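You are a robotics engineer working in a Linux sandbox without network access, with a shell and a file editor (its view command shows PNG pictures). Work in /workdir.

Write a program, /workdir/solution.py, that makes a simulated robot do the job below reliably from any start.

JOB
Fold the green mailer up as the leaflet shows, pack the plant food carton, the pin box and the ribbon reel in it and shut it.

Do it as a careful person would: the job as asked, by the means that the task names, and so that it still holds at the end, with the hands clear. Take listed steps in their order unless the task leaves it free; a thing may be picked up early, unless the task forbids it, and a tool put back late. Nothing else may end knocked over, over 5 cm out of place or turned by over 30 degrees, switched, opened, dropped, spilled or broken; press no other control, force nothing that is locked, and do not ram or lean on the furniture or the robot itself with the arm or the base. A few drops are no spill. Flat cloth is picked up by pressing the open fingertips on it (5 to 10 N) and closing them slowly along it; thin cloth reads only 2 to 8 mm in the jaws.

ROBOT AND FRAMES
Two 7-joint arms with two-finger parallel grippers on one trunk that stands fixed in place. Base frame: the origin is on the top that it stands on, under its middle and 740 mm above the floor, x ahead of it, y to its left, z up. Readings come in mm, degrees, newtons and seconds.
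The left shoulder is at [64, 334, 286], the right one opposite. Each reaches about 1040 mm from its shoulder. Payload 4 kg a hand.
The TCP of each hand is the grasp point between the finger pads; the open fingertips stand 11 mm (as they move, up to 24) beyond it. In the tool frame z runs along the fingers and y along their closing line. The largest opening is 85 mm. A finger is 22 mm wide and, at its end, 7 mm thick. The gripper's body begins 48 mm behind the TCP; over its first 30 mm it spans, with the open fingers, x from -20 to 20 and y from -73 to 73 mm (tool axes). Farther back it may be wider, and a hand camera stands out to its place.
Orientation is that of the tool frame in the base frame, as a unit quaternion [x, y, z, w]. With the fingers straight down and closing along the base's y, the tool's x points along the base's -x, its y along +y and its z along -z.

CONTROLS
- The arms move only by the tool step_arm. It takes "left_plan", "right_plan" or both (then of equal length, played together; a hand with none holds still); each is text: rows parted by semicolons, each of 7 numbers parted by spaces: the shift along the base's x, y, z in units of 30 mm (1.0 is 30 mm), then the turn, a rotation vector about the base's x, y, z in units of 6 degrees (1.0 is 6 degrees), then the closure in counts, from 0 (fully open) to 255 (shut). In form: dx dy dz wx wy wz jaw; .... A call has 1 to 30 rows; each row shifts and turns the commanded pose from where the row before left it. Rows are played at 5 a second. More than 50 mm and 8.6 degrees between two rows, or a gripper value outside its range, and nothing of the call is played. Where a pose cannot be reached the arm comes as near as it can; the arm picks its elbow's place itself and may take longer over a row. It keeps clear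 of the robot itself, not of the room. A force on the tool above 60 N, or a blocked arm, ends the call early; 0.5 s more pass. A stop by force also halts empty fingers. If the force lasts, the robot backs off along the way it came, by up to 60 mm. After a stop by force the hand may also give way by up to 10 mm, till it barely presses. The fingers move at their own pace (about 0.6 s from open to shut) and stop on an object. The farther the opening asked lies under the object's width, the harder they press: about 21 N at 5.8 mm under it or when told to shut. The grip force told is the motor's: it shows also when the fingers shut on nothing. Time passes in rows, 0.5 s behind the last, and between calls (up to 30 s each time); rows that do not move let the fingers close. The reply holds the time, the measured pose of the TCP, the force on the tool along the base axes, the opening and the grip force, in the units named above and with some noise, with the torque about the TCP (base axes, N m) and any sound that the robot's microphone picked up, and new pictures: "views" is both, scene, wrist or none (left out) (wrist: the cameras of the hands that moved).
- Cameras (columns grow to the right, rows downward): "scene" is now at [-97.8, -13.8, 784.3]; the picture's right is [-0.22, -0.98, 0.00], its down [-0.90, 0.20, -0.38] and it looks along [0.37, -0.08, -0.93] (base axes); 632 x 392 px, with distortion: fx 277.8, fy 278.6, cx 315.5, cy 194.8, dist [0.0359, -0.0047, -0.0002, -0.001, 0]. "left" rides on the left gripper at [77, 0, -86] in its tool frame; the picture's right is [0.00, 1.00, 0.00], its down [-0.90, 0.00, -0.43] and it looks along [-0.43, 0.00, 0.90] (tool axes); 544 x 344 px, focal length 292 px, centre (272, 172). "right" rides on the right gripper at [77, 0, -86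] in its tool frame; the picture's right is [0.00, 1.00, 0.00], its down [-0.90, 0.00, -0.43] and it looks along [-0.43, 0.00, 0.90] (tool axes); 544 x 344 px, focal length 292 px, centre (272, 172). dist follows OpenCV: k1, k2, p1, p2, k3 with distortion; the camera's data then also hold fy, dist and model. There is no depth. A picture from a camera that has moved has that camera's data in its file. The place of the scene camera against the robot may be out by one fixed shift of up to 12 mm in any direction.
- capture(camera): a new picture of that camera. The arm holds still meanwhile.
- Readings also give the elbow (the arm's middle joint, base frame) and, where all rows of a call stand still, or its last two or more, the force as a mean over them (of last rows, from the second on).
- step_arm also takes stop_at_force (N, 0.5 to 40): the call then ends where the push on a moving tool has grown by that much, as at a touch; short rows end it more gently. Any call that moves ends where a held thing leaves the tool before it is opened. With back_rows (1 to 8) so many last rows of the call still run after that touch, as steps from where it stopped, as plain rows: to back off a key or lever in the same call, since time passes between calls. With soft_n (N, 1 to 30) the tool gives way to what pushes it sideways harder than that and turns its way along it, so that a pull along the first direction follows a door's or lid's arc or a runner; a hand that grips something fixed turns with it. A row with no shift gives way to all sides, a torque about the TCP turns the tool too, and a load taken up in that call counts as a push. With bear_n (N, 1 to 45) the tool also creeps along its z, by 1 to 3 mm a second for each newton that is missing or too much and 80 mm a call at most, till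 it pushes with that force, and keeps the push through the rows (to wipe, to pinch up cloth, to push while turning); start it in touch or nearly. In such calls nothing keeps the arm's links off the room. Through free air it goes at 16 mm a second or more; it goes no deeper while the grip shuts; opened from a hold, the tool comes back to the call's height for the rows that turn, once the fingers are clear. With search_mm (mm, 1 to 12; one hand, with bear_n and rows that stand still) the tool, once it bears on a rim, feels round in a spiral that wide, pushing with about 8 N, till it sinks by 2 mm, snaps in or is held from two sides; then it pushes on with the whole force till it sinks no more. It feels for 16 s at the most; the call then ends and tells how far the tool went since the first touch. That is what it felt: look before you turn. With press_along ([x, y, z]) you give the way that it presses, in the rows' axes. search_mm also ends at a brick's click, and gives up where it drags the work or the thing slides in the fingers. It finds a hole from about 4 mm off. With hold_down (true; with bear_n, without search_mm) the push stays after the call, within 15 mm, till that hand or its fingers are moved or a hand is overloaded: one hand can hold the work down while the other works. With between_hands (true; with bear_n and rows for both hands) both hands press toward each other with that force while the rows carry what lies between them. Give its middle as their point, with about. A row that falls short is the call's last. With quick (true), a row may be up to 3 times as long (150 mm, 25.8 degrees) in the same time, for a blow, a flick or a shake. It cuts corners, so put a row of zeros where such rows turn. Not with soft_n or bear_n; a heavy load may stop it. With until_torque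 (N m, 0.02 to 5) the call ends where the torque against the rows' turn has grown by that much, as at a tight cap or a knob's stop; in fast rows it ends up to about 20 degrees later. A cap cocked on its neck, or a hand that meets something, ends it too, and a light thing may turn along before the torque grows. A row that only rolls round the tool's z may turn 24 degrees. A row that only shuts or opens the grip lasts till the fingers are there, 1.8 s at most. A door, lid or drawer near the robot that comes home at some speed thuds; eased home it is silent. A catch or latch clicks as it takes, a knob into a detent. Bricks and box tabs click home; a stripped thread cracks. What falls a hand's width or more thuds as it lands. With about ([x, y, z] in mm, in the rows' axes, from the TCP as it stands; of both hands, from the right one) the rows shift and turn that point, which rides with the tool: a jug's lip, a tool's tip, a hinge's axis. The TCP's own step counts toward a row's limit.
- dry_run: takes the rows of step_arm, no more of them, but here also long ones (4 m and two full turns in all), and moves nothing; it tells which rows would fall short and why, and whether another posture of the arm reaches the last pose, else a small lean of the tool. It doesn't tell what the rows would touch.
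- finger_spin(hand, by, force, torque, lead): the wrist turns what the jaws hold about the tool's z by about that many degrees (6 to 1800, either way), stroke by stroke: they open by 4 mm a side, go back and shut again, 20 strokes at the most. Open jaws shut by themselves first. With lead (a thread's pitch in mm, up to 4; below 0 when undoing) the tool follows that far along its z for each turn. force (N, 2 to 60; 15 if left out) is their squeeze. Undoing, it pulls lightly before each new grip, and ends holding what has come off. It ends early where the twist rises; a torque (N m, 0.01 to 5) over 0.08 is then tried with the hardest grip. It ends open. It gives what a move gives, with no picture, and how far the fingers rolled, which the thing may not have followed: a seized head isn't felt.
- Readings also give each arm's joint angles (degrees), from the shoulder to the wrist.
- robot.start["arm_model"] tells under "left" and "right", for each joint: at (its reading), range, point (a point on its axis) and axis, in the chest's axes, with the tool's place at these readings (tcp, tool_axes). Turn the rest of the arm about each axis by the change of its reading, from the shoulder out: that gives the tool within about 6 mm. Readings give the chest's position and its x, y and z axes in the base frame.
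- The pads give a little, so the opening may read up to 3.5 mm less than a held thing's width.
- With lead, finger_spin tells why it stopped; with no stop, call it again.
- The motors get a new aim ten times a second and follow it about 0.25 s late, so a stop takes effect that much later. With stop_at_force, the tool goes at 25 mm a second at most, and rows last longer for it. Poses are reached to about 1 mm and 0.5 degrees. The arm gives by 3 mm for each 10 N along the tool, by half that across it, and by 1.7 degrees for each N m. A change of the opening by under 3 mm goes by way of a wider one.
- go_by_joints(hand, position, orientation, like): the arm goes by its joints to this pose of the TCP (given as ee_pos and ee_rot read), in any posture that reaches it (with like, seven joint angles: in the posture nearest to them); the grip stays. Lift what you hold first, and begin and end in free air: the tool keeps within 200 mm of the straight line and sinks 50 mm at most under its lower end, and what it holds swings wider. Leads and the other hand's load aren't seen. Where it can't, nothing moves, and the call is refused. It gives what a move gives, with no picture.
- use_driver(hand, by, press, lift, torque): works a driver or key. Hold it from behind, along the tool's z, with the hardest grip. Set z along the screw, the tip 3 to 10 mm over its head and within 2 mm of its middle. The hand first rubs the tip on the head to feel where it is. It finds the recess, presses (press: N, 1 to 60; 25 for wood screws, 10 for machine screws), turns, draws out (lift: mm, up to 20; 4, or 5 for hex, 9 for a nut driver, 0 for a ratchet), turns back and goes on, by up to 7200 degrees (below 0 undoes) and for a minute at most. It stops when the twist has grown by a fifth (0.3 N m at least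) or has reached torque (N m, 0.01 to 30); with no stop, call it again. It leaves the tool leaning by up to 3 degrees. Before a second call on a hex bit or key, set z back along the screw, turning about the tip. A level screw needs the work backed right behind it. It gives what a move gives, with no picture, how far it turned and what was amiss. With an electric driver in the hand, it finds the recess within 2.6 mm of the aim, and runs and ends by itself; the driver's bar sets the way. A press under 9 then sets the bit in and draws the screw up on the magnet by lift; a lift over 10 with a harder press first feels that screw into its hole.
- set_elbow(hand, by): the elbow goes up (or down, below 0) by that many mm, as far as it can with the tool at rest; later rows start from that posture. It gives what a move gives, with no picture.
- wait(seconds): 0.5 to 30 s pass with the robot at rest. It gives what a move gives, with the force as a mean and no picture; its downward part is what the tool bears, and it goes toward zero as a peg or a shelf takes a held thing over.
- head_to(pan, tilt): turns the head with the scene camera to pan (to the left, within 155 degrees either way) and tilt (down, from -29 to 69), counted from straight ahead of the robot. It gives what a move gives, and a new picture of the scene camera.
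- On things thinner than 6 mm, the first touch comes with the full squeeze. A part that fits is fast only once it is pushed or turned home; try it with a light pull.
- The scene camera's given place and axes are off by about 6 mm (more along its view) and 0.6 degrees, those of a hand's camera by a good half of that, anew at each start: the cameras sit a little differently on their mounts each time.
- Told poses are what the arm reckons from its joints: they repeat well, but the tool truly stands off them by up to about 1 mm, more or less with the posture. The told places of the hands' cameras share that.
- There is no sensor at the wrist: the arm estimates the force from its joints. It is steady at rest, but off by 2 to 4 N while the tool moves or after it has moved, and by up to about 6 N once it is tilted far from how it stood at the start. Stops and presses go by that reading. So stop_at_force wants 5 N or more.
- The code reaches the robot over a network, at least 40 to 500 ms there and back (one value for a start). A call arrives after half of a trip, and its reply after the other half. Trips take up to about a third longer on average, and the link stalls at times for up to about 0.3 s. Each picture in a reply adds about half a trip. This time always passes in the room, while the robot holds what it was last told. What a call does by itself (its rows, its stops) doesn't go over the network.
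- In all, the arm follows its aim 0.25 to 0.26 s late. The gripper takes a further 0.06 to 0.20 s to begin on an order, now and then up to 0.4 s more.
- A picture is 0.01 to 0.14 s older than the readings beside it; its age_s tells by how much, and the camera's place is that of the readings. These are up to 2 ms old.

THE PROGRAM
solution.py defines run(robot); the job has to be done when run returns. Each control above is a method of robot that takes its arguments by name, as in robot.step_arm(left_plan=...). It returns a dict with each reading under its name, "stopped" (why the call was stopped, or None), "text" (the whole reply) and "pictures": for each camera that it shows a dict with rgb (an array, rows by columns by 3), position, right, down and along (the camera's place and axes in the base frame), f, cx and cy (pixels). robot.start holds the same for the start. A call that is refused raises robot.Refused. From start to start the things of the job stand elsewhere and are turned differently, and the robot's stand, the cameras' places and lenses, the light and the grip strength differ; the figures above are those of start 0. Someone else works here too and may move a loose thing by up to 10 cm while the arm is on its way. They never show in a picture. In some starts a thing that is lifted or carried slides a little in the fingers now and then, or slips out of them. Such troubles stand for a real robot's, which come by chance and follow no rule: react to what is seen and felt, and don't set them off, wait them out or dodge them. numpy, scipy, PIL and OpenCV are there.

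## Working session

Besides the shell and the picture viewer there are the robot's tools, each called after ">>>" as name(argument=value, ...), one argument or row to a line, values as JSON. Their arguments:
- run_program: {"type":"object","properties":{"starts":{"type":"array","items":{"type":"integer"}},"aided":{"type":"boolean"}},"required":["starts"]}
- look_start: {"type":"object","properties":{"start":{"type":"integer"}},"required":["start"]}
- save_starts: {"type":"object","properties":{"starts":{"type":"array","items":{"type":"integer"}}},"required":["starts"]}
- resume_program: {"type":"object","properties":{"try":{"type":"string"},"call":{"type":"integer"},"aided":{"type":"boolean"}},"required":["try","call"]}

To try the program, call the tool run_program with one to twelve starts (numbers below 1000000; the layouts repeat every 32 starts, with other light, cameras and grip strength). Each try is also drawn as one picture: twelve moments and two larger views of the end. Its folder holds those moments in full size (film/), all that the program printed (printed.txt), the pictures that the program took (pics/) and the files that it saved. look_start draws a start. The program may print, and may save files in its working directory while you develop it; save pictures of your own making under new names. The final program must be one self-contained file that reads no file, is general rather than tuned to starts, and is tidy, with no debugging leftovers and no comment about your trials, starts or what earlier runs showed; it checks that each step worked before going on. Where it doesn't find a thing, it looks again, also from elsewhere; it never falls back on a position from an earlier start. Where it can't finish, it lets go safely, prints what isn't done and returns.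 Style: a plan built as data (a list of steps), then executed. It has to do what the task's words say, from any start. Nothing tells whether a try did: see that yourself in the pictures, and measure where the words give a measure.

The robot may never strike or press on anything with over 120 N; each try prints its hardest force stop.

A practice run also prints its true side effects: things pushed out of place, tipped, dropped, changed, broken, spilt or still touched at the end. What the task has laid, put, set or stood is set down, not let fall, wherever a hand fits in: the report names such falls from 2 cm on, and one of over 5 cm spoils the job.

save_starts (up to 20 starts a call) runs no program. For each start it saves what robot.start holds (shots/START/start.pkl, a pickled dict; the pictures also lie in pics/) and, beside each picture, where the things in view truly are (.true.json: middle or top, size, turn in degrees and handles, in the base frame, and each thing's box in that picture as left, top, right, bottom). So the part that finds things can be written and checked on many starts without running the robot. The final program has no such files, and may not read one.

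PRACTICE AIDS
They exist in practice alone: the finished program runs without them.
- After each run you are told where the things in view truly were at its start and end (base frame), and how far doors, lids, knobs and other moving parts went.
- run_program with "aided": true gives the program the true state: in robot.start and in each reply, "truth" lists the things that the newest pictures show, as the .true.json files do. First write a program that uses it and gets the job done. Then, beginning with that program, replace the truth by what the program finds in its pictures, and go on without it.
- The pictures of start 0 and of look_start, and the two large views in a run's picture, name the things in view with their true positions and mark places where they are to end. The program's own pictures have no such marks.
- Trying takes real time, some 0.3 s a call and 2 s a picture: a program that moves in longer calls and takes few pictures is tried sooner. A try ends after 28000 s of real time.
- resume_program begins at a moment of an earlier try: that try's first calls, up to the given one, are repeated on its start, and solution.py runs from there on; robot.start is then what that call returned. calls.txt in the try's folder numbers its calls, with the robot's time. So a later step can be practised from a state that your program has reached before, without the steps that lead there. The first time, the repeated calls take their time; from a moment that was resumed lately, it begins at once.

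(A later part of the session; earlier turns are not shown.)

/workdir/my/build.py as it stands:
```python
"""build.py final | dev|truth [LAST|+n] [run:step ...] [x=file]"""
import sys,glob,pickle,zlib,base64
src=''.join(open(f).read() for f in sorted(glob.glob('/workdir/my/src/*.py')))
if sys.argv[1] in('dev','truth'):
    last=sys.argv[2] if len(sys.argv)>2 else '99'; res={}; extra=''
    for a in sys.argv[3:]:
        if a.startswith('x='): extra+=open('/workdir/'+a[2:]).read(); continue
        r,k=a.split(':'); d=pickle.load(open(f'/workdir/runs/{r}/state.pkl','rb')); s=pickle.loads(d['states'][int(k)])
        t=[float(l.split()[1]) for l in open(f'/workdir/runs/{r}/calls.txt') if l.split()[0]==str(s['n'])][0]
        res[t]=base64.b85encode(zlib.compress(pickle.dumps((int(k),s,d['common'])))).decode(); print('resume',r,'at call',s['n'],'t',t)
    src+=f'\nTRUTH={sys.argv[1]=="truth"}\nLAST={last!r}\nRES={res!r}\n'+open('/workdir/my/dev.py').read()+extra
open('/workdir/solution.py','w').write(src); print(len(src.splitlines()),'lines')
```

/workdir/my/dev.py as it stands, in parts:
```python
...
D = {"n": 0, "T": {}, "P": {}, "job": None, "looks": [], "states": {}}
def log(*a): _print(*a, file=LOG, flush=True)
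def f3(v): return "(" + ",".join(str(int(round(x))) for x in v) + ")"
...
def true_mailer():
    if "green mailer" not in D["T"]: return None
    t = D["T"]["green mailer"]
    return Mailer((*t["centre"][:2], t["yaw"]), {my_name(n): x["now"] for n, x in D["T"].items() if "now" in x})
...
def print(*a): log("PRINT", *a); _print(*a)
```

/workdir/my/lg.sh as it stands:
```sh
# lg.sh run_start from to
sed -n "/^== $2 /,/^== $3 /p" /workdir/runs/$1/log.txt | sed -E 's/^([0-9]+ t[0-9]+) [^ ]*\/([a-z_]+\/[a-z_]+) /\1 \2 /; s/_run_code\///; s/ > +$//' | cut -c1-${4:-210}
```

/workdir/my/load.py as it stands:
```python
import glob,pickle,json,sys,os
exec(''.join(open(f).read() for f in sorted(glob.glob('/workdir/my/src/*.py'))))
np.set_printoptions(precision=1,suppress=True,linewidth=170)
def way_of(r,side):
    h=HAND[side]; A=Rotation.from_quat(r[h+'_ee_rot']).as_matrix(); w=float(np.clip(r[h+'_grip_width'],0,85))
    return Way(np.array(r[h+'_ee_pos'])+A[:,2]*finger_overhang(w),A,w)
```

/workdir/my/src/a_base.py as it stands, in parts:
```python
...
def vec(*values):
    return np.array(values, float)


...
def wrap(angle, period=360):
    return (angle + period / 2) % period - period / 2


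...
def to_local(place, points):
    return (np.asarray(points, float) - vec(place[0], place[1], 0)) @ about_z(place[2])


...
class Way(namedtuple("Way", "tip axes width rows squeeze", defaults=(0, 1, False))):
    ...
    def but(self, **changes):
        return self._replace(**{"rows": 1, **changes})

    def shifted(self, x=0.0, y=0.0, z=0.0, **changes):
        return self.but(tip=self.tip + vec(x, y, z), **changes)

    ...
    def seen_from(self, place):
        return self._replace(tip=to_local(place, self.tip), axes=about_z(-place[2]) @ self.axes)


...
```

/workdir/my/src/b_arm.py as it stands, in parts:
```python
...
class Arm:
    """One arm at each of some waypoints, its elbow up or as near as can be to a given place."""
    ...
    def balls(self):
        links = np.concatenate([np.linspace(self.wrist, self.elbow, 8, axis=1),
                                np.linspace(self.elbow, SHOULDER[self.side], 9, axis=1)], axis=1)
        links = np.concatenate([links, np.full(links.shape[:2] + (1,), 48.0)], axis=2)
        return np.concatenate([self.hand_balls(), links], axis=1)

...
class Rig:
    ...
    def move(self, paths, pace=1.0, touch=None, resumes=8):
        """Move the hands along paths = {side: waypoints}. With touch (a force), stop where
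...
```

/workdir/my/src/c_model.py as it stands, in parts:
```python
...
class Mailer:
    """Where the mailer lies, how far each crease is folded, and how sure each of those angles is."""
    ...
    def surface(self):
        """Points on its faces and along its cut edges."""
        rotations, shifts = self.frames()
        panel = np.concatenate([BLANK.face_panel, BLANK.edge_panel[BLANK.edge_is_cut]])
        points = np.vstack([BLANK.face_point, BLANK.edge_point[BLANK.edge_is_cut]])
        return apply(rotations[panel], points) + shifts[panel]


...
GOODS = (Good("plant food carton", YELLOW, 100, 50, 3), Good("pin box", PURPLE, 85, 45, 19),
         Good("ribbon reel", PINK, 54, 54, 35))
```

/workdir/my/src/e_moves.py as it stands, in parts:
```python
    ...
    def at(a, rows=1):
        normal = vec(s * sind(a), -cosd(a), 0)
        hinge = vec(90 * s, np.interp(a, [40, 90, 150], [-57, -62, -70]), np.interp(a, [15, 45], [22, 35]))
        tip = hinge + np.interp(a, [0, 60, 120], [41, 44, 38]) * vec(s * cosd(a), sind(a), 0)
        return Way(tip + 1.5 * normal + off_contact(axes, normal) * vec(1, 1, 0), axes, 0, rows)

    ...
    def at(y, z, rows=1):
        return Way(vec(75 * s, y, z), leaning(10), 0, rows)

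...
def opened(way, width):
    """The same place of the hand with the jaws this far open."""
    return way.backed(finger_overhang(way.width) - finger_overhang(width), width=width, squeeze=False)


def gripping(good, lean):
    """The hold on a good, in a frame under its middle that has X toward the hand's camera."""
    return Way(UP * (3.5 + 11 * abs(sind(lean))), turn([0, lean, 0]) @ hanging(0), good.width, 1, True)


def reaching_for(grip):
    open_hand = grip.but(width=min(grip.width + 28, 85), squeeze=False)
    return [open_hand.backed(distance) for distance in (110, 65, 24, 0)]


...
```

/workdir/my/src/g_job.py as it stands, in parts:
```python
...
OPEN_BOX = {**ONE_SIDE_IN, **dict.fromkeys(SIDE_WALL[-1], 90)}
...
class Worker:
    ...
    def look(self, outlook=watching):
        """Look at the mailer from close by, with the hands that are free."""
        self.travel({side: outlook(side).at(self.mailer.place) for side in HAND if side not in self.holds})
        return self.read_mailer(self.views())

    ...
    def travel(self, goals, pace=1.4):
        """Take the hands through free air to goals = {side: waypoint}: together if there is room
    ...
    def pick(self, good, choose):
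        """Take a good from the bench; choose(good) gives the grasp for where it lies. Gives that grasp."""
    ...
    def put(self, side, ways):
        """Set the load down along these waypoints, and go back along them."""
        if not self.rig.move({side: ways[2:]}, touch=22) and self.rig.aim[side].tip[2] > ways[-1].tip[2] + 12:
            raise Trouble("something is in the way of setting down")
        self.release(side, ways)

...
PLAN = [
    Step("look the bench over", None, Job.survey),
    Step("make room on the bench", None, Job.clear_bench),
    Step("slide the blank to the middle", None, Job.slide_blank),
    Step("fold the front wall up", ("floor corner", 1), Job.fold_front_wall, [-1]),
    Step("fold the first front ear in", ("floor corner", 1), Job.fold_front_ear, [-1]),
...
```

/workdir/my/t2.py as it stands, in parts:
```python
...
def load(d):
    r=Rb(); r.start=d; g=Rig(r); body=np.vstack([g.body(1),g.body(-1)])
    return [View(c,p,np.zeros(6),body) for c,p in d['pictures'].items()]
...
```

View /tmp/e.png

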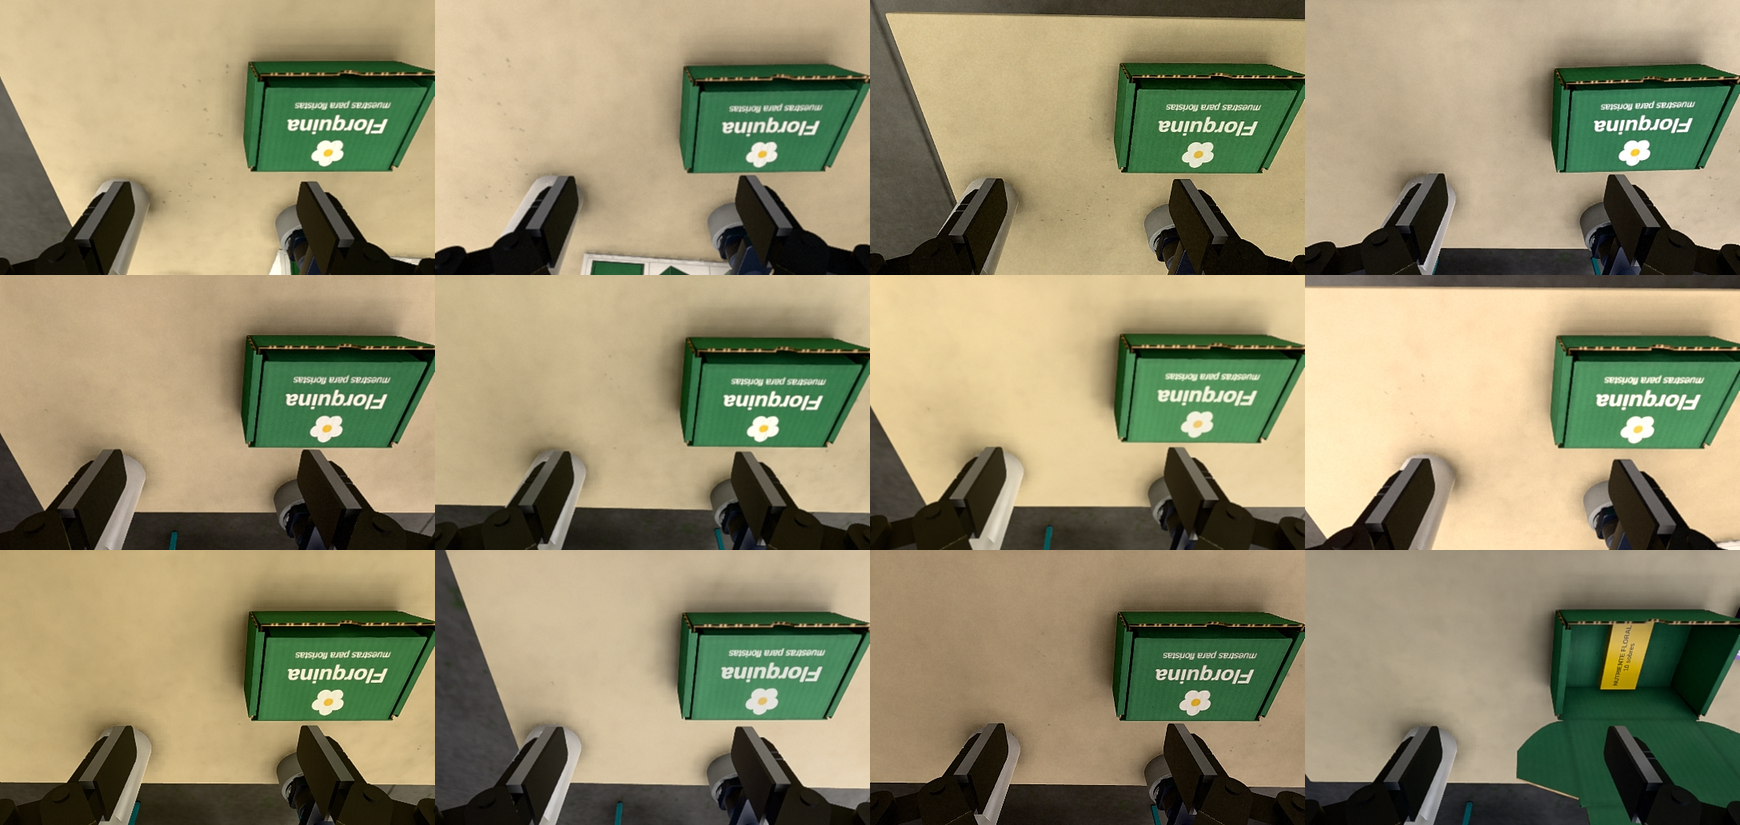

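```bash
cd /workdir; grep -l "" runs/0[4-6]*/printed.txt | while read f; do grep -H -E "^(pack|make room)" $f | cut -c1-130; done; python3 - <<'E'
exec(open('/workdir/my/load.py').read())
box=Mailer((243,32,90),OPEN_BOX)
card=box.surface(); tree=cKDTree(card[card[:,2]>8])
for y in (-100,-115,-127,-135,-145,-160):
    reach=reaching_for(gripping(GOODS[1],0).at(vec(282,y,0)))
    b=Arm(-1,reach).balls()
    free=(tree.query(b[...,:3])[0]-b[...,3])
    print(y,free.min(axis=1),free.argmin(axis=1))
E
cat my/dev.py; cat my/x6.py; cat my/x4.py
```

```text
runs/044_start11/printed.txt:pack the ribbon reel: a finger landed on the ribbon reel
runs/044_start17/printed.txt:make room on the bench: a finger landed on the ribbon reel
runs/044_start17/printed.txt:make room on the bench: a pose was out of reach
runs/044_start17/printed.txt:make room on the bench: a pose was out of reach
runs/044_start17/printed.txt:make room on the bench: a pose was out of reach
runs/044_start19/printed.txt:pack the ribbon reel: a pose was out of reach
runs/044_start19/printed.txt:pack the ribbon reel: a pose was out of reach
runs/044_start19/printed.txt:pack the ribbon reel: a pose was out of reach
runs/044_start19/printed.txt:pack the ribbon reel: a pose was out of reach
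runs/044_start21/printed.txt:make room on the bench: a pose was out of reach
runs/044_start21/printed.txt:make room on the bench: a pose was out of reach
runs/044_start21/printed.txt:make room on the bench: a pose was out of reach
runs/044_start21/printed.txt:make room on the bench: a pose was out of reach
runs/044_start26/printed.txt:make room on the bench: a finger landed on the plant food carton
runs/044_start26/printed.txt:make room on the bench: a pose was out of reach
runs/044_start26/printed.txt:make room on the bench: a pose was out of reach
runs/044_start26/printed.txt:make room on the bench: a pose was out of reach
runs/044_start29/printed.txt:make room on the bench: the ribbon reel is not in the fingers
runs/044_start29/printed.txt:make room on the bench: a pose was out of reach
runs/044_start29/printed.txt:make room on the bench: a pose was out of reach
runs/044_start29/printed.txt:make room on the bench: a pose was out of reach
runs/044_start4/printed.txt:make room on the bench: stopped in row 20 (left hand): the held thing left the tool; the commanded pos
runs/044_start4/printed.txt:make room on the bench: a pose was out of reach
runs/044_start4/printed.txt:make room on the bench: a pose was out of reach
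runs/044_start4/printed.txt:make room on the bench: a pose was out of reach
runs/044_start9/printed.txt:make room on the bench: a pose was out of reach
runs/044_start9/printed.txt:make room on the bench: a pose was out of reach
runs/044_start9/printed.txt:make room on the bench: a pose was out of reach
runs/044_start9/printed.txt:make room on the bench: a pose was out of reach
runs/049_start3/printed.txt:make room on the bench: something is in the way of setting down
runs/049_start6/printed.txt:pack the plant food carton: the hand could not get at the plant food carton
runs/049_start6/printed.txt:pack the plant food carton: the hand could not get at the plant food carton
runs/049_start6/printed.txt:pack the plant food carton: the hand could not get at the plant food carton
runs/049_start6/printed.txt:pack the plant food carton: the hand could not get at the plant food carton
runs/049_start9/printed.txt:pack the pin box: a pose was out of reach
runs/049_start9/printed.txt:pack the pin box: the fingers missed the wall
runs/049_start9/printed.txt:pack the pin box: the mailer does not look as it should
runs/049_start9/printed.txt:pack the pin box: the mailer does not look as it should
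runs/050_start0/printed.txt:pack the plant food carton: the mailer does not look as it should
runs/050_start0/printed.txt:pack the plant food carton: the mailer does not look as it should
runs/050_start0/printed.txt:pack the plant food carton: the mailer does not look as it should
runs/050_start0/printed.txt:pack the plant food carton: the mailer does not look as it should
runs/050_start14/printed.txt:make room on the bench: stopped in row 18 (right hand): the held thing left the tool; the commanded p
runs/050_start14/printed.txt:pack the plant food carton: the mailer does not look as it should
runs/050_start14/printed.txt:pack the plant food carton: the mailer does not look as it should
runs/050_start14/printed.txt:pack the plant food carton: the mailer does not look as it should
runs/050_start14/printed.txt:pack the plant food carton: the mailer does not look as it should
runs/050_start15/printed.txt:pack the plant food carton: the mailer does not look as it should
runs/050_start15/printed.txt:pack the plant food carton: the mailer does not look as it should
runs/050_start15/printed.txt:pack the plant food carton: the mailer does not look as it should
runs/050_start15/printed.txt:pack the plant food carton: the mailer does not look as it should
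runs/050_start19/printed.txt:pack the plant food carton: the mailer does not look as it should
runs/050_start19/printed.txt:pack the plant food carton: the mailer does not look as it should
runs/050_start19/printed.txt:pack the plant food carton: the mailer does not look as it should
runs/050_start19/printed.txt:pack the plant food carton: the mailer does not look as it should
runs/050_start2/printed.txt:make room on the bench: stopped in row 10 (right hand): the held thing left the tool; the commanded po
runs/050_start2/printed.txt:pack the plant food carton: the mailer does not look as it should
runs/050_start2/printed.txt:pack the plant food carton: the mailer does not look as it should
runs/050_start2/printed.txt:pack the plant food carton: the mailer does not look as it should
runs/050_start2/printed.txt:pack the plant food carton: the mailer does not look as it should
runs/050_start21/printed.txt:pack the plant food carton: the mailer does not look as it should
runs/050_start21/printed.txt:pack the plant food carton: the mailer does not look as it should
runs/050_start21/printed.txt:pack the plant food carton: the mailer does not look as it should
runs/050_start21/printed.txt:pack the plant food carton: the mailer does not look as it should
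runs/050_start26/printed.txt:pack the plant food carton: the mailer does not look as it should
runs/050_start26/printed.txt:pack the plant food carton: the mailer does not look as it should
runs/050_start26/printed.txt:pack the plant food carton: the mailer does not look as it should
runs/050_start26/printed.txt:pack the plant food carton: the mailer does not look as it should
runs/051_start26/printed.txt:pack the pin box: the pin box is nowhere to be seen
runs/051_start26/printed.txt:pack the pin box: the pin box is nowhere to be seen
runs/051_start26/printed.txt:pack the pin box: the pin box is nowhere to be seen
runs/051_start26/printed.txt:pack the pin box: the pin box is nowhere to be seen
runs/055_start11/printed.txt:make room on the bench: the plant food carton is not in the fingers
runs/055_start11/printed.txt:make room on the bench: stopped in row 18 (left hand): the held thing left the tool; the commanded po
runs/055_start11/printed.txt:pack the pin box: stopped in row 23 (right hand): the held thing left the tool; the commanded pose is
runs/056_start3201/printed.txt:pack the plant food carton: the plant food carton is not in the fingers
runs/056_start3209/printed.txt:make room on the bench: stopped in row 8 (left hand): the held thing left the tool; the commanded p
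runs/056_start3216/printed.txt:make room on the bench: stopped in row 12 (right hand): the held thing left the tool; the commanded
runs/056_start3219/printed.txt:pack the plant food carton: stopped in row 11 (right hand): the held thing left the tool; the comma
runs/056_start3219/printed.txt:pack the plant food carton: stopped in row 11 (right hand): the held thing left the tool; the comma
runs/067_start3301/printed.txt:make room on the bench: stopped in row 18 (left hand): the held thing left the tool; the commanded 
runs/067_start3324/printed.txt:make room on the bench: stopped in row 13 (right hand): the held thing left the tool; the commanded
runs/067_start3326/printed.txt:pack the ribbon reel: stopped in row 8 (left hand): the held thing left the tool; the commanded pos
runs/068_start3334/printed.txt:make room on the bench: stopped in row 9 (right hand): the held thing left the tool; the commanded 
runs/068_start3334/printed.txt:make room on the bench: stopped in row 7 (right hand): the held thing left the tool; the commanded 
runs/068_start3335/printed.txt:pack the plant food carton: stopped in row 17 (left hand): the held thing left the tool; the comman
runs/068_start3338/printed.txt:make room on the bench: the hand could not get at the pin box
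runs/068_start3350/printed.txt:make room on the bench: stopped in row 17 (left hand): the held thing left the tool; the commanded 
runs/068_start3350/printed.txt:pack the pin box: stopped in row 22 (right hand): the held thing left the tool; the commanded pose 
runs/068_start3350/printed.txt:pack the pin box: a finger landed on the pin box
runs/068_start3350/printed.txt:pack the pin box: a finger landed on the pin box
runs/068_start3350/printed.txt:pack the pin box: a finger landed on the pin box
-100 [ 39.9  -3.5  -7.5 -12.9] [5 5 6 6]
-115 [ 42.1   6.5 -12.9 -14.4] [5 5 7 8]
-127 [46.2 17.3 -2.8 -3. ] [5 5 7 8]
-135 [50.1 24.5  4.9  4.8] [5 5 7 8]
-145 [56.  33.8 14.4 14.3] [5 5 7 8]
-160 [66.4 45.  28.4 28.8] [5 7 7 8]


# ================================================================ development wrapper
import base64, pickle, time, traceback, zlib
LOG = open("log.txt", "w")
D = {"n": 0, "T": {}, "P": {}, "job": None, "looks": [], "states": {}}
def log(*a): _print(*a, file=LOG, flush=True)
def f3(v): return "(" + ",".join(str(int(round(x))) for x in v) + ")"
def my_name(n):
    n = n.replace("green mailer ", "").replace("lid wing", "wing").replace("tuck flap", "tuck")
    return n.replace("left", "@").replace("right", "left").replace("@", "right")
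def short(n): return "".join(w[0] for w in n.split()).upper()
def true_mailer():
    if "green mailer" not in D["T"]: return None
    t = D["T"]["green mailer"]
    return Mailer((*t["centre"][:2], t["yaw"]), {my_name(n): x["now"] for n, x in D["T"].items() if "now" in x})
def changes(reply):
    o = ""
    for t in reply.get("truth") or []:
        n = t["name"]; D["T"][n] = t
        if "now" in t: k, v = short(my_name(n)), vec(t["now"])
        elif "centre" in t: k, v = "@" + n.split()[0][:3], vec(*t["centre"], t.get("yaw", 0), t.get("tilt", 0))
        else: continue
        if np.abs(v - D["P"].get(k, 0)).max() > 1.9: o += f" {k}={f3(v)[1:-1]}"; D["P"][k] = v
    return o
_call = Rig.call
def call(self, control, **kw):
    reply = _call(self, control, **kw); D["n"] += 1; job = D["job"]; o = changes(reply)
    if control == "dry_run": log(D["n"], "DRY", reply.get("text", "")[:300].replace("\n", " ")); return reply
    D.setdefault("arm", []).append((D["n"], {k: v for k, v in reply.items() if k not in ("pictures", "truth", "text")}))
    if {"fold_side", "seat_sides"} & {f.name for f in traceback.extract_stack()} and (t := true_mailer()) and control != "capture":
        k = 1 if "left_plan" in kw else -1; a, b, c = np.cumsum([t[n] for n in SIDE_WALL[k]])
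        if c > 250: o = f" [{a:.1f} {b - a:.1f} {c - b:.1f} tabX {93.2 + 69 * cosd(a) + 7 * cosd(b) + 68 * cosd(c):.1f} z {1.5 + 69 * sind(a) + 7 * sind(b) + 68 * sind(c):.1f}]"
    if control != "capture":
        tag = "/".join(f.name for f in traceback.extract_stack()[:-2] if f.name not in ("play", "follow", "move", "<module>", "accomplish", "run", "main", "wrapped"))[-34:]
        s = f"{D['n']} t{reply['clock']:.0f} {tag}"
        for side, h in HAND.items():
            F = self.reading(side, "wrist_force") @ about_z(job.mailer.place[2]); m = self.measured(side).seen_from(job.mailer.place)
            if h + "_plan" in kw: s += f" | {h[0]} {f3(m.tip)} F{f3(F)} w{m.width:.0f}" + (f" ({m.width:.1f} g{self.reading(side, 'gripper_force'):.0f})" if 8 < m.width < 13 else "")
            elif kw.get("hand") == h: s += f" | {h[0]} J {f3(m.tip - self.aim[side].seen_from(job.mailer.place).tip)} q{f3(self.reading(side, 'joint angles'))} like{f3(kw['like'][::2])}"
            elif norm(F) > 7: s += f" | ({h[0]} F{f3(F)})"
        ex = {k: v for k, v in reply.items() if k not in self.robot.start and v and k not in ("truth", "pictures") and not any(w in k for w in ("allow a turn", "mean force", "so far", "stopped"))}
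        log(s, ">", o, (reply["stopped"] or "")[:200], str(ex)[:300] if ex else "")
    elif o: log(D["n"], "see", o)
    return reply
Rig.call = call
_fit = fit_mailer
def fit_mailer(mailer, views, *a, **k):
    before = (mailer.place.copy(), mailer.angles.copy(), mailer.doubt.copy()); share = _fit(mailer, views, *a, **k); t = true_mailer()
    D["looks"].append(dict(n=D["n"], before=before, true=t and (t.place, t.angles), views=[(v.camera, v.n, v.mount.copy(), v.arms) for v in views]))
    e = np.round([*(mailer.place - t.place)[:2], wrap(mailer.place[2] - t.place[2])], 1).tolist() if t else ""
    log(f"  FIT {share:.2f} {f3(mailer.place)} err{e}", " ".join(f"{short(n)}={mailer[n]:.0f}" + (f"/{t[n]:.0f}" if t else "") for n in PANELS if (abs(mailer[n] - t[n]) > 2.5 if t else abs(mailer[n] - D["P"].get(n, 0)) > 2.5)))
    D["P"].update({n: mailer[n] for n in PANELS if abs(mailer[n] - D["P"].get(n, 0)) > 2.5})
    if TRUTH and t and not k.get("calibrate"):
        mailer.place, mailer.angles = t.place.copy(), t.angles.copy(); return 1.0
    return share
_as_views = Worker.as_views
def as_views(self, pictures):
    views = _as_views(self, pictures)
    for i, v in enumerate(views): v.n = D["n"] - len(views) + 1 + i
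    return views
Worker.as_views = as_views
_tr = Worker.close_on
def close_on(self, good, side, grip):
    log("  GRASP", good.name, HAND[side], f3(grip.tip), f3(to_polar(side, grip))); return _tr(self, good, side, grip)
Worker.close_on = close_on
_find = find_good
def find_good(good, views, *a):
    p = _find(good, views, *a); t = D["T"].get(good.name)
    log("  GOOD", good.name, None if p is None else f3(p), t and f3([*t["centre"][:2], t["yaw"]]))
    return p
find_good = find_good
def state(job):
    return dict(n=D["n"], aim={s: tuple(w) for s, w in job.rig.aim.items()}, mounts=job.mounts, mailer=job.mailer.__dict__,
                lying={g.name: p for g, p in job.lying.items()}, holds=job.holds, station=job.station, T=D["T"])
def run(robot):
    job = D["job"] = Job(robot); first = 0; changes(robot.start)
    if RES:
        first, s, c = pickle.loads(zlib.decompress(base64.b85decode(RES[min(RES, key=lambda t: abs(t - robot.start["clock"]))])))
        D["n"], D["T"] = s["n"], s["T"]; job.rig.aim = {k: Way(*w) for k, w in s["aim"].items()}; job.mailer.__dict__ = s["mailer"]
        job.mounts, job.holds, job.station = s["mounts"], s["holds"], s.get("station"); job.lying = {g: s["lying"][g.name] for g in GOODS if g.name in s["lying"]}
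        job.room = Room.__new__(Room); job.room.__dict__, job.stations, job.busy = c; job.route = Route(job.room, job.stations["middle"])
    try:
        for n, step in list(enumerate(PLAN))[first:int(LAST) + first * (LAST[0] == "+")]:
            D["states"][n] = pickle.dumps(state(job)); log(f"== {n} {step.title} (call {D['n']}, cpu {time.process_time():.0f})")
            if not job.accomplish(step):
                log("FAILED", n, step.title); job.give_up(); print("Not done:", step.title); return
        D["states"][n + 1] = pickle.dumps(state(job)); log("END", n + 1, D["n"], {k: np.round(v, 1).tolist() for k, v in job.mounts.items()})
    except Exception:
        log("CRASH", traceback.format_exc()); raise
    finally:
        pickle.dump(dict(arm=D.get("arm"), states=D["states"], looks=D["looks"], common=job.room and (job.room.__dict__, job.stations, job.busy)), open("state.pkl", "wb"))
_print = print
def print(*a): log("PRINT", *a); _print(*a)

def tuck_line():
    T = {short(my_name(n)): x["now"] for n, x in D["T"].items() if "now" in x}
    t = true_mailer()
    def miss(b):
        t.angles[INDEX["back wall"]] = b; rot, sh = t.frames()
        return sum(norm(rot[INDEX[k]] @ vec(0, y, 1.5) + sh[INDEX[k]] - D["T"]["green mailer " + n]["centre"]) ** 2 for k, n, y in (("lid", "lid", 180.4), ("tuck", "tuck flap", 266)))
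    T["BW"] = min(np.arange(78, 96, 0.25), key=miss); T["BW"] = f"{T['BW']:.1f}~{miss(T['BW']) ** 0.5:.1f}"
    rot, sh = t.frames(); k = INDEX["tuck"]; f = INDEX["front wall"]
    p = lambda k, v: to_local(t.place, rot[k] @ v + sh[k])
    tip, cr, top = p(k, vec(0, 297, 1.5)), p(k, vec(0, 235.2, 1.5)), p(f, vec(0, -125.5, 1.5))
    e = to_local(D["job"].mailer.place, vec(*t.place[:2], 0))
    return " ".join(f"{k}={T.get(k)}" for k in ("FW", "BW", "L", "T")) + f" tip({tip[1]:.1f},{tip[2]:.1f}) crease({cr[1]:.0f},{cr[2]:.0f}) top({top[1]:.1f}) box({e[0]:.1f},{e[1]:.1f},{wrap(t.place[2] - D['job'].mailer.place[2]):.1f})"
_changes = changes
def changes(reply):
    _changes(reply)
    return tuck_line() if "green mailer" in D["T"] else ""

_accomplish = Job.accomplish
def first_fix(job, step):
    if not D.get("fixed"):
        D["fixed"] = True; D["T"] = {}; job.rig.aim = {s: job.rig.measured(s) for s in HAND}
        for m in job.mounts.values(): m[:] = 0
        job.views(); t = true_mailer()
        for n, x in D["T"].items():
            if "now" in x: job.mailer.expect(my_name(n), x["now"], 0.5)
        job.mailer.place = t.place.copy() + vec(OFF, 0, 0)
        log({short(my_name(n)): x["now"] for n, x in D["T"].items() if "now" in x})
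    return _accomplish(job, step)
Job.accomplish = first_fix
OFF = -6
_sc = Job.stand_clear
def sc(job):
    _sc(job); job.rig.call("wait", seconds=30); job.views("scene"); return True
PLAN[-1] = PLAN[-1]._replace(action=sc)

_accomplish = Job.accomplish
def first_fix(job, step):
    if not D.get("fixed"):
        D["fixed"] = True; D["T"] = {}; job.rig.aim = {s: job.rig.measured(s) for s in HAND}
        for m in job.mounts.values(): m[:] = 0
        job.views(); t = true_mailer()
        for n, x in D["T"].items():
            if "now" in x: job.mailer.expect(my_name(n), x["now"], 0.5)
        job.mailer.place = t.place.copy()
        log({short(my_name(n)): x["now"] for n, x in D["T"].items() if "now" in x})
    return _accomplish(job, step)
Job.accomplish = first_fix
_changes = changes
def changes(reply):
    o = _changes(reply); T = {short(my_name(n)): x["now"] for n, x in D["T"].items() if "now" in x}
    return " ".join(f"{k}={T.get(k)}" for k in ("FW", "BW", "L", "T")) + "".join(" " + w for w in o.split() if w.startswith("@gre"))
```

```bash
cd /workdir; ls -d runs/055_*; cp solution.py my/final_068.py; for r in runs/055_*; do grep -E "^== (16|19)" $r/log.txt | tr '\n' ' '; echo $r; done; sed -n 1,125p my/src/d_vision.py
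```

```text
runs/055_start0
runs/055_start10
runs/055_start11
runs/055_start14
runs/055_start15
runs/055_start17
runs/055_start21
runs/055_start23
runs/055_start26
runs/055_start3
runs/055_start6
runs/055_start7
== 16 pack the plant food carton (call 248, cpu 11) == 19 fold the first wing in (call 304, cpu 13) runs/055_start0
== 16 pack the plant food carton (call 268, cpu 15) == 19 fold the first wing in (call 331, cpu 17) runs/055_start10
== 16 pack the plant food carton (call 280, cpu 16) == 19 fold the first wing in (call 370, cpu 19) runs/055_start11
== 16 pack the plant food carton (call 275, cpu 16) == 19 fold the first wing in (call 345, cpu 18) runs/055_start14
== 16 pack the plant food carton (call 285, cpu 17) == 19 fold the first wing in (call 347, cpu 20) runs/055_start15
== 16 pack the plant food carton (call 263, cpu 15) == 19 fold the first wing in (call 327, cpu 17) runs/055_start17
== 16 pack the plant food carton (call 256, cpu 20) == 19 fold the first wing in (call 316, cpu 23) runs/055_start21
== 16 pack the plant food carton (call 247, cpu 18) == 19 fold the first wing in (call 311, cpu 20) runs/055_start23
== 16 pack the plant food carton (call 257, cpu 26) == 19 fold the first wing in (call 318, cpu 28) runs/055_start26
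== 16 pack the plant food carton (call 253, cpu 12) == 19 fold the first wing in (call 315, cpu 14) runs/055_start3
== 16 pack the plant food carton (call 286, cpu 17) == 19 fold the first wing in (call 368, cpu 21) runs/055_start6
== 16 pack the plant food carton (call 266, cpu 15) == 19 fold the first wing in (call 331, cpu 17) runs/055_start7
# ---------------------------------------------------------------- seeing

BEIGE = np.float32([200, 178, 138])

# For each colour, a mix of the channels that is high on it and nought on the table and in its shadows.
TINT = {GREEN: (-0.645, 1, -0.355), YELLOW: (0.33, 0.4, -1), PURPLE: (0.645, -1, 0.355), PINK: (0.645, -1, 0.355)}


def table_colour(rgb):
    hue, saturation, value = cv2.split(cv2.cvtColor(rgb / 255, cv2.COLOR_RGB2HSV))
    beige = (hue > 24) & (hue < 64) & (saturation > 0.15) & (saturation < 0.42) & (value > 0.45)
    if beige.sum() < 500:
        return BEIGE
    return np.median(rgb[beige & (value > 0.75 * np.percentile(value[beige], 90))], axis=0)


def colour_labels(rgb):
    """What each pixel shows, in a picture that is balanced so that the table is BEIGE."""
    hue, saturation, value = cv2.split(cv2.cvtColor(rgb / BEIGE[0], cv2.COLOR_RGB2HSV))
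    labels = np.full(hue.shape, UNKNOWN, np.uint8)
    labels[(saturation < 0.3) & (value < 0.62)] = FLOOR
    labels[(saturation < 0.19) & (value > 0.8)] = CLUTTER
    labels[(hue > 10) & (hue < 35) & (saturation > 0.48) & (value > 0.3)] = CLUTTER
    labels[(hue > 26) & (hue < 62) & (saturation > 0.22) & (saturation < 0.41) & (value > 0.66)] = TABLE
    vivid = saturation > np.interp(value, [0.5, 0.9], [0.65, 0.42])
    labels[(hue > 35) & (hue < 62) & vivid & (value > 0.45)] = YELLOW
    labels[(hue > 90) & (hue < 162) & (saturation > 0.2) & (value > 0.15)] = GREEN
    labels[(hue > 250) & (hue < 316) & (saturation > 0.2) & (value > 0.25)] = PURPLE
    labels[((hue > 322) | (hue < 4)) & (saturation > 0.24) & (value > 0.4)] = PINK
    return labels


class View:
    """One picture. Its mount (a shift and a small turn, in the camera's axes) corrects the
    camera's told place; the array is shared by all pictures of that camera."""

    def __init__(self, camera, picture, mount, arms):
        self.camera, self.mount, self.arms = camera, mount, arms
        self.told_eye = np.array(picture["position"], float)
        self.told_axes = np.array([picture["right"], picture["down"], picture["along"]], float)
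        self.focal = vec(picture["f"], picture.get("fy", picture["f"]))
        self.centre = vec(picture["cx"], picture["cy"])
        self.distortion = picture.get("dist", np.zeros(5))
        rgb = cv2.GaussianBlur(np.asarray(picture["rgb"], np.float32), (0, 0), 0.7)
        self.rgb = rgb * (BEIGE / table_colour(rgb))
        self.labels = colour_labels(self.rgb)
        self.size = vec(rgb.shape[1], rgb.shape[0])

    @property
    def eye(self):
        return self.told_eye + self.mount[:3] @ self.told_axes

    @property
    def axes(self):
        return turn(self.mount[3:]).T @ self.told_axes

    def project(self, points):
        """Pixels of base points; those that cannot be in the picture come far outside it."""
        local = (points - self.eye) @ self.axes.T
        x, y = np.moveaxis(local[..., :2] / np.maximum(local[..., 2:], 1.0), -1, 0)
        k1, k2, p1, p2, k3 = self.distortion
        r2 = x * x + y * y
        radial = 1 + r2 * (k1 + r2 * (k2 + r2 * k3))
        bent = np.stack([x * radial + 2 * p1 * x * y + p2 * (r2 + 2 * x * x),
                         y * radial + 2 * p2 * x * y + p1 * (r2 + 2 * y * y)], axis=-1)
        return np.where((r2 < 3)[..., None], bent * self.focal + self.centre, -1e3)

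    def within(self, pixels, border=0):
        return ((pixels >= border) & (pixels <= self.size - 1 - border)).all(axis=-1)

    def label_at(self, points):
        pixels = self.project(points)
        column, row = np.moveaxis(np.clip(np.rint(pixels), 0, self.size - 1).astype(int), -1, 0)
        return np.where(self.within(pixels), self.labels[row, column], UNKNOWN)

    def hidden(self, points, margin=0.0, trunk=TRUNK):
        """Whether the robot stands between the camera and each point."""
        balls = np.vstack([self.arms, trunk])
        balls = balls[norm(balls[:, :3] - self.eye) > balls[:, 3] + 15]
        centres = balls[:, :3] - self.eye
        radii = balls[:, 3] + margin * np.minimum(norm(centres) / 300, 1)
        along = unit(points - self.eye) @ centres.T
        between = (along > 0) & (along < norm(points - self.eye)[..., None] + radii / 2)
        return (between & (dot(centres, centres) - along ** 2 < radii ** 2)).any(axis=-1)

    def colour_ends(self, colour, points, out, reach):
        """Look along out, within reach mm of each point, for where a colour ends. Gives the
        pixels per mm there, how many mm farther out it ends, and whether an end was found."""
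        if not len(points):
            return np.zeros(0), np.zeros(0), np.zeros(0, bool)
        pixels = self.project(points)
        outward = self.project(points + out) - pixels
        scale = norm(outward)
        window = np.clip(reach * scale, 1.5, 30)
        steps = np.arange(-np.ceil(window.max()) - 3, np.ceil(window.max()) + 3.1, 0.5)
        lines = np.float32(pixels[:, None] + steps[:, None] * unit(outward)[:, None])
        profile = cv2.remap(self.rgb, lines, None, cv2.INTER_LINEAR, borderMode=cv2.BORDER_REPLICATE) @ TINT[colour]
        inner, outer, offset = profile[:, 2:-8], profile[:, 8:-2], abs(steps[5:-5]) / window[:, None]
        score = np.where(offset <= 1, (inner - 1.8 * np.maximum(outer, 0)) * (1 - 0.4 * offset), 0)
        near = score.argmax(axis=1)[:, None] + np.arange(10)
        fall = np.take_along_axis(-np.diff(profile, axis=1), near, axis=1)
        fall = np.maximum(fall - 0.4 * fall.max(axis=1, keepdims=True), 1e-6)
        shift = dot(fall, steps[near] + 0.25) / fall.sum(axis=1)
        return scale, shift / scale, (score.max(axis=1) > 8) & (abs(shift) <= window)


Edges = namedtuple("Edges", "panel point out scale shift found")


def visible_edges(view, frames):
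    """Points of the mailer's edges at which green should end in this view: their panel,
    their place and their outward direction across the line of sight."""
    eye = view.eye
    panel, is_cut = BLANK.edge_panel, BLANK.edge_is_cut
    rotations = frames[0][panel]
    middle = apply(rotations, BLANK.edge_point) + frames[1][panel]
    in_plane = apply(rotations, BLANK.edge_out)
    face = rotations[:, :, 2] * np.sign(dot(eye - middle, rotations[:, :, 2]))[:, None]
    out = unit(np.cross(np.cross(face, in_plane), middle - eye))
    out *= np.sign(dot(out, in_plane))[:, None]
    point = middle + 1.5 * np.where(is_cut[:, None], face, out)
    pixels = view.project(point)
    scale = norm(view.project(point + out) - pixels)
    keep = view.within(pixels, 6) & (dot(out, in_plane) > 0.2) & ~view.hidden(point, 3)
    panel, is_cut, face, point, out, scale = (a[keep] for a in (panel, is_cut, face, point, out, scale))
```

```bash
cd /workdir; grep -n "def watching" -A8 my/src/e_moves.py; grep -n "def extent" -A6 my/src/e_moves.py; grep -n "def holding_down" -A8 my/src/e_moves.py; grep -n "def opened" -A5 my/src/e_moves.py; sh my/lg.sh 055_start11 16 19 200 | head -90
```

```text
18:def watching(s, roll=0):
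19-    return Way(vec(135 * s, -45, 215), leaning(6, 0, roll * s - 90), 85)
20-
21-
22:def watching_from_aside(s):
23-    return leaning_on_side_wall(s)[-1].backed(130)
24-
25-
26-def holding_down(x, y, lean, width):
27-    axes = leaning(lean)
28-    down = Way(vec(x, y, 3 + extent(axes, UP)), axes, width)
29-    return [down.shifted(z=107), down.shifted(z=12), down.shifted(z=-8, rows=4)]
30-
8:def extent(axes, direction, width=0):
9-    """How far the fingers' ends stand out from their middle in a direction."""
10-    return 11 * abs(axes[:, 0] @ direction) + (6 + width / 2) * abs(axes[:, 1] @ direction)
11-
12-
13-def off_contact(axes, normal):
14-    """From where shut fingers touch a face with this normal to the middle of their ends."""
26:def holding_down(x, y, lean, width):
27-    axes = leaning(lean)
28-    down = Way(vec(x, y, 3 + extent(axes, UP)), axes, width)
29-    return [down.shifted(z=107), down.shifted(z=12), down.shifted(z=-8, rows=4)]
30-
31-
32-def feeling_edge(flap):
33-    return [at_edge(flap, flap.length + 8, 100), at_edge(flap, flap.length + 8, 12),
34-            at_edge(flap, flap.length + 6, -2, 3), at_edge(flap, flap.length - 4, -2, 4)]
256:def opened(way, width):
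257-    """The same place of the hand with the jaws this far open."""
258-    return way.backed(finger_overhang(way.width) - finger_overhang(width), width=width, squeeze=False)
259-
260-
261-def gripping(good, lean):
== 16 pack the plant food carton (call 280, cpu 16)
281 t503 keep_hold/let_go | l (91,-26,100) F(-2,2,-1) w30
282 t505 travel/fly | l (134,-45,215) F(-1,2,-1) w85
  FIT 0.85 (241,32,90) err[-2.3, 0.8, 0.3] L=-3/-0
286 t509 travel/fly | r (-483,-166,370) F(1,0,-2) w85
287 t511 travel/fly | r J (0,0,0) q(-14,21,1,69,5,107,16) like(-15,0,5,15)
288 DRY every row is in reach
289 t514 travel/fly | l (145,-179,113) F(1,2,0) w78
  GOOD plant food carton (421,180,168) (423,181,-12)
291 t515 pick/close_in | l (147,-180,27) F(-1,2,0) w78
  GOOD plant food carton (421,180,168) (423,181,-12)
  GRASP plant food carton left (421,180,4) (-23,391,4,0,0,10)
293 t517 close_on/close_on | l (147,-181,3) F(0,2,1) w78
294 t519 close_on/close_on | l (147,-181,29) F(0,1,-3) w50 >  @pla=422,179,34,-12,0  
295 t523 travel/fly | l (-1,-26,109) F(-1,-1,-1) w50 >  @pla=268,31,113,0,0  
296 t524 pack/transfer | l (-1,-2,93) F(-1,3,-1) w50 >  @pla=245,31,97,0,0  
297 t528 transfer/put | l (-1,-2,6) F(-2,2,2) w50 >  @pla=244,31,11,0,0  
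298 t531 put/release | l (0,-25,110) F(0,4,-1) w58
299 t534 travel/fly | l (135,-45,215) F(-1,1,-1) w85 | r (-135,-45,215) F(0,0,1) w85
300 t536 travel/fly | r J (0,0,0) q(40,11,-1,111,-4,63,-39) like(41,0,-4,-39)
  FIT 0.84 (241,32,90) err[-2.0, 0.5, 0.4] L=-3/-0
== 17 pack the pin box (call 303, cpu 17)
304 t540 travel/fly | l (418,-172,370) F(-2,3,-2) w85
305 t542 travel/fly | l J (0,0,0) q(-14,21,2,70,4,107,17) like(-15,0,5,16)
306 DRY every row is in reach
307 t549 travel/fly | r (-723,142,114) F(0,-1,0) w74
308 t552 travel/fly | r J (0,0,0) q(-60,24,31,118,-18,43,-99) like(-63,29,-17,-99)
309 t554 travel/fly | r J (0,0,1) q(-80,22,4,117,-2,41,-116) like(-83,0,0,-118)
  GOOD pin box (110,-694,158) (110,-693,158)
311 t555 pick/close_in | r (-725,136,27) F(1,1,1) w74
  GOOD pin box (110,-694,158) (110,-693,158)
  GRASP pin box right (110,-694,4) (-82,368,4,0,0,-120)
313 t557 close_on/close_on | r (-725,136,4) F(-1,0,2) w74
314 t559 close_on/close_on | r (-725,136,29) F(1,-1,0) w44 >  @pin=109,-695,33,158,0  
315 t565 travel/fly | r (-391,-210,70) F(0,0,-1) w0 >  @pin=436,-434,8,-107,0 stopped in row 23 (right hand): the held thing left the tool; the commanded pose is now the measured one 
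PRINT pack the pin box: stopped in row 23 (right hand): the held thing left the tool; the commanded pose is now the measured one
316 t566 recover | l (418,-173,373) F(-2,3,-3) w85
317 t568 recover | r (-391,-210,143) F(0,0,-1) w10 (10.0 g0)
318 t572 travel/fly | l (135,-45,215) F(-1,3,0) w85 | r (-136,-45,215) F(0,0,0) w85
319 t574 travel/fly | l J (0,0,0) q(31,6,0,117,-4,62,-30) like(32,0,-4,-31)
320 t575 travel/fly | r J (0,0,0) q(8,15,-40,110,5,63,-50) like(9,-41,8,-53)
321 t577 travel/fly | r J (0,0,0) q(23,12,-21,110,0,63,-43) like(25,-20,2,-46)
322 t579 travel/fly | r J (0,0,0) q(37,11,-4,111,-4,63,-39) like(41,0,-5,-38)
  FIT 0.84 (241,31,90) err[-2.0, 0.5, 0.3] L=-3/-0
  FIT 0.85 (241,31,90) err[-2.0, 0.3, 0.3] L=-3/-0
329 t584 travel/fly | l (417,-172,370) F(-1,2,-2) w85 | r (-483,-166,370) F(1,0,0) w85
330 t586 travel/fly | l J (0,0,0) q(-15,21,1,70,4,106,16) like(-15,0,5,16)
331 t587 pack/find
  GOOD pin box (435,-433,73) (436,-434,-107)
334 DRY every row is in reach
335 t592 travel/fly | r (-465,-191,113) F(0,0,1) w73
  GOOD pin box (435,-435,73) (436,-434,-107)
337 t593 pick/close_in | r (-468,-192,27) F(1,1,2) w73
  GOOD pin box (435,-434,73) (436,-434,-107)
  GRASP pin box right (435,-435,4) (-16,389,4,0,0,89)
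339 t595 close_on/close_on | r (-468,-192,4) F(0,1,1) w73
340 t597 close_on/close_on | r (-467,-191,29) F(1,0,0) w44 >  @pin=435,-433,34,-107,0  
341 t603 travel/fly | r (0,-25,110) F(0,-1,-1) w44 >  @pin=268,31,115,-180,0  
342 t605 travel/fly | r J (0,0,0) q(60,27,0,107,0,46,-59) like(60,0,0,-60)
343 t606 pack/transfer | r (0,-1,93) F(1,0,0) w44 >  @pin=244,31,98,-180,0  
344 t610 transfer/put | r (0,-2,22) F(1,0,3) w44 >  @pin=245,32,27,-180,0  
345 t612 put/release | r (0,-25,110) F(-1,1,0) w52
346 t616 travel/fly | l (135,-45,215) F(1,1,-2) w85 | r (-135,-45,215) F(1,-1,0) w85
347 t617 travel/fly | l J (0,0,0) q(30,6,-2,117,-4,62,-30) like(32,0,-4,-31)
  FIT 0.85 (241,31,90) err[-1.9, 0.2, 0.3] L=-3/-0
== 18 pack the ribbon reel (call 350, cpu 18)
351 t622 travel/fly | l (419,-171,370) F(-1,1,0) w85
352 t623 travel/fly | l J (0,0,0) q(-15,21,0,70,5,107,16) like(-15,0,5,16)
353 DRY every row is in reach
354 t629 travel/fly | r (-611,83,114) F(1,0,1) w82
355 t631 travel/fly | r J (0,0,0) q(-57,16,1,129,13,41,48) like(-58,0,13,48)
  GOOD ribbon reel (148,-579,0) (149,-580,-171)
357 t633 pick/close_in | r (-609,92,29) F(0,0,1) w82
  GOOD ribbon reel (149,-579,0) (149,-580,-171)
  GRASP ribbon reel right (148,-579,5) (-60,289,5,0,10,60)
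359 t635 close_on/close_on | r (-609,96,6) F(-1,1,1) w82
360 t637 close_on/close_on | r (-609,96,31) F(0,1,-1) w53 >  @rib=149,-578,27,-171,0  
361 t644 travel/fly | r (-78,-83,102) F(0,-1,0) w53 >  @rib=325,-46,99,-171,0  
362 t645 travel/fly | r (1,-25,111) F(0,0,0) w53 >  @rib=266,32,108,-171,0  
363 t646 pack/transfer | r (0,-1,95) F(1,0,0) w53 >  @rib=243,31,92,-171,0  
364 t649 transfer/put | r (0,-1,46) F(-1,3,14) w53 >  @rib=243,32,42,-171,0  
365 t653 put/release | r (1,-25,113) F(-1,1,0) w61
366 t656 travel/fly | l (135,-45,214) F(0,1,-1) w85 | r (-135,-45,215) F(1,0,0) w85
367 t657 travel/fly | l J (0,0,0) q(30,6,-2,117,-4,62,-31) like(32,0,-4,-31)
  FIT 0.85 (241,31,90) err[-2.0, 0.1, 0.3] L=-3/-0
== 19 fold the first wing in (call 370, cpu 19)
```

```bash
cd /workdir; cat > my/x7.py <<'E'

RNG = np.random.default_rng()
def local_truth(job, good):
    t = D["T"][good.name]; m = true_mailer()
    return f"{f3(to_local(m.place, t['centre']))} yaw {wrap(t['yaw'] - m.place[2], 180):.0f} tilt {t.get('tilt', 0):.0f}"
def drop(job, good, x, y=-23):
    grasp = job.pick(good, job.packing_grasp); s = grasp.side
    at = grasp.put[0].seen_from(job.mailer.place); at = at.but(tip=vec(x * s, y, at.tip[2]))
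    job.travel({s: at.shifted(x=45 * s).at(job.mailer.place)}, 0.9)
    job.rig.move({s: [at.at(job.mailer.place)]})
    del job.loads[s]
    job.rig.move({s: [opened(job.rig.aim[s], good.width + 8).but(rows=6)]})
    job.rig.move({s: [job.rig.aim[s].shifted(z=50)]})
    job.look(); log("DROP", good.name, round(x * s), round(y), "->", local_truth(job, good))
def drops(job, good):
    drop(job, good, RNG.uniform(*SPANS.pop()), RNG.uniform(-40, -23)); return True
SPANS = [[(0, 70), (70, 100), (90, 125)][k] for k in RNG.permutation(3)]
for k in (16, 17, 18): PLAN[k] = PLAN[k]._replace(action=drops)
E
python3 my/build.py dev +3 055_start0:16 x=my/x7.py
```

```text
resume 055_start0 at call 248 t 428.8
2150 lines
```

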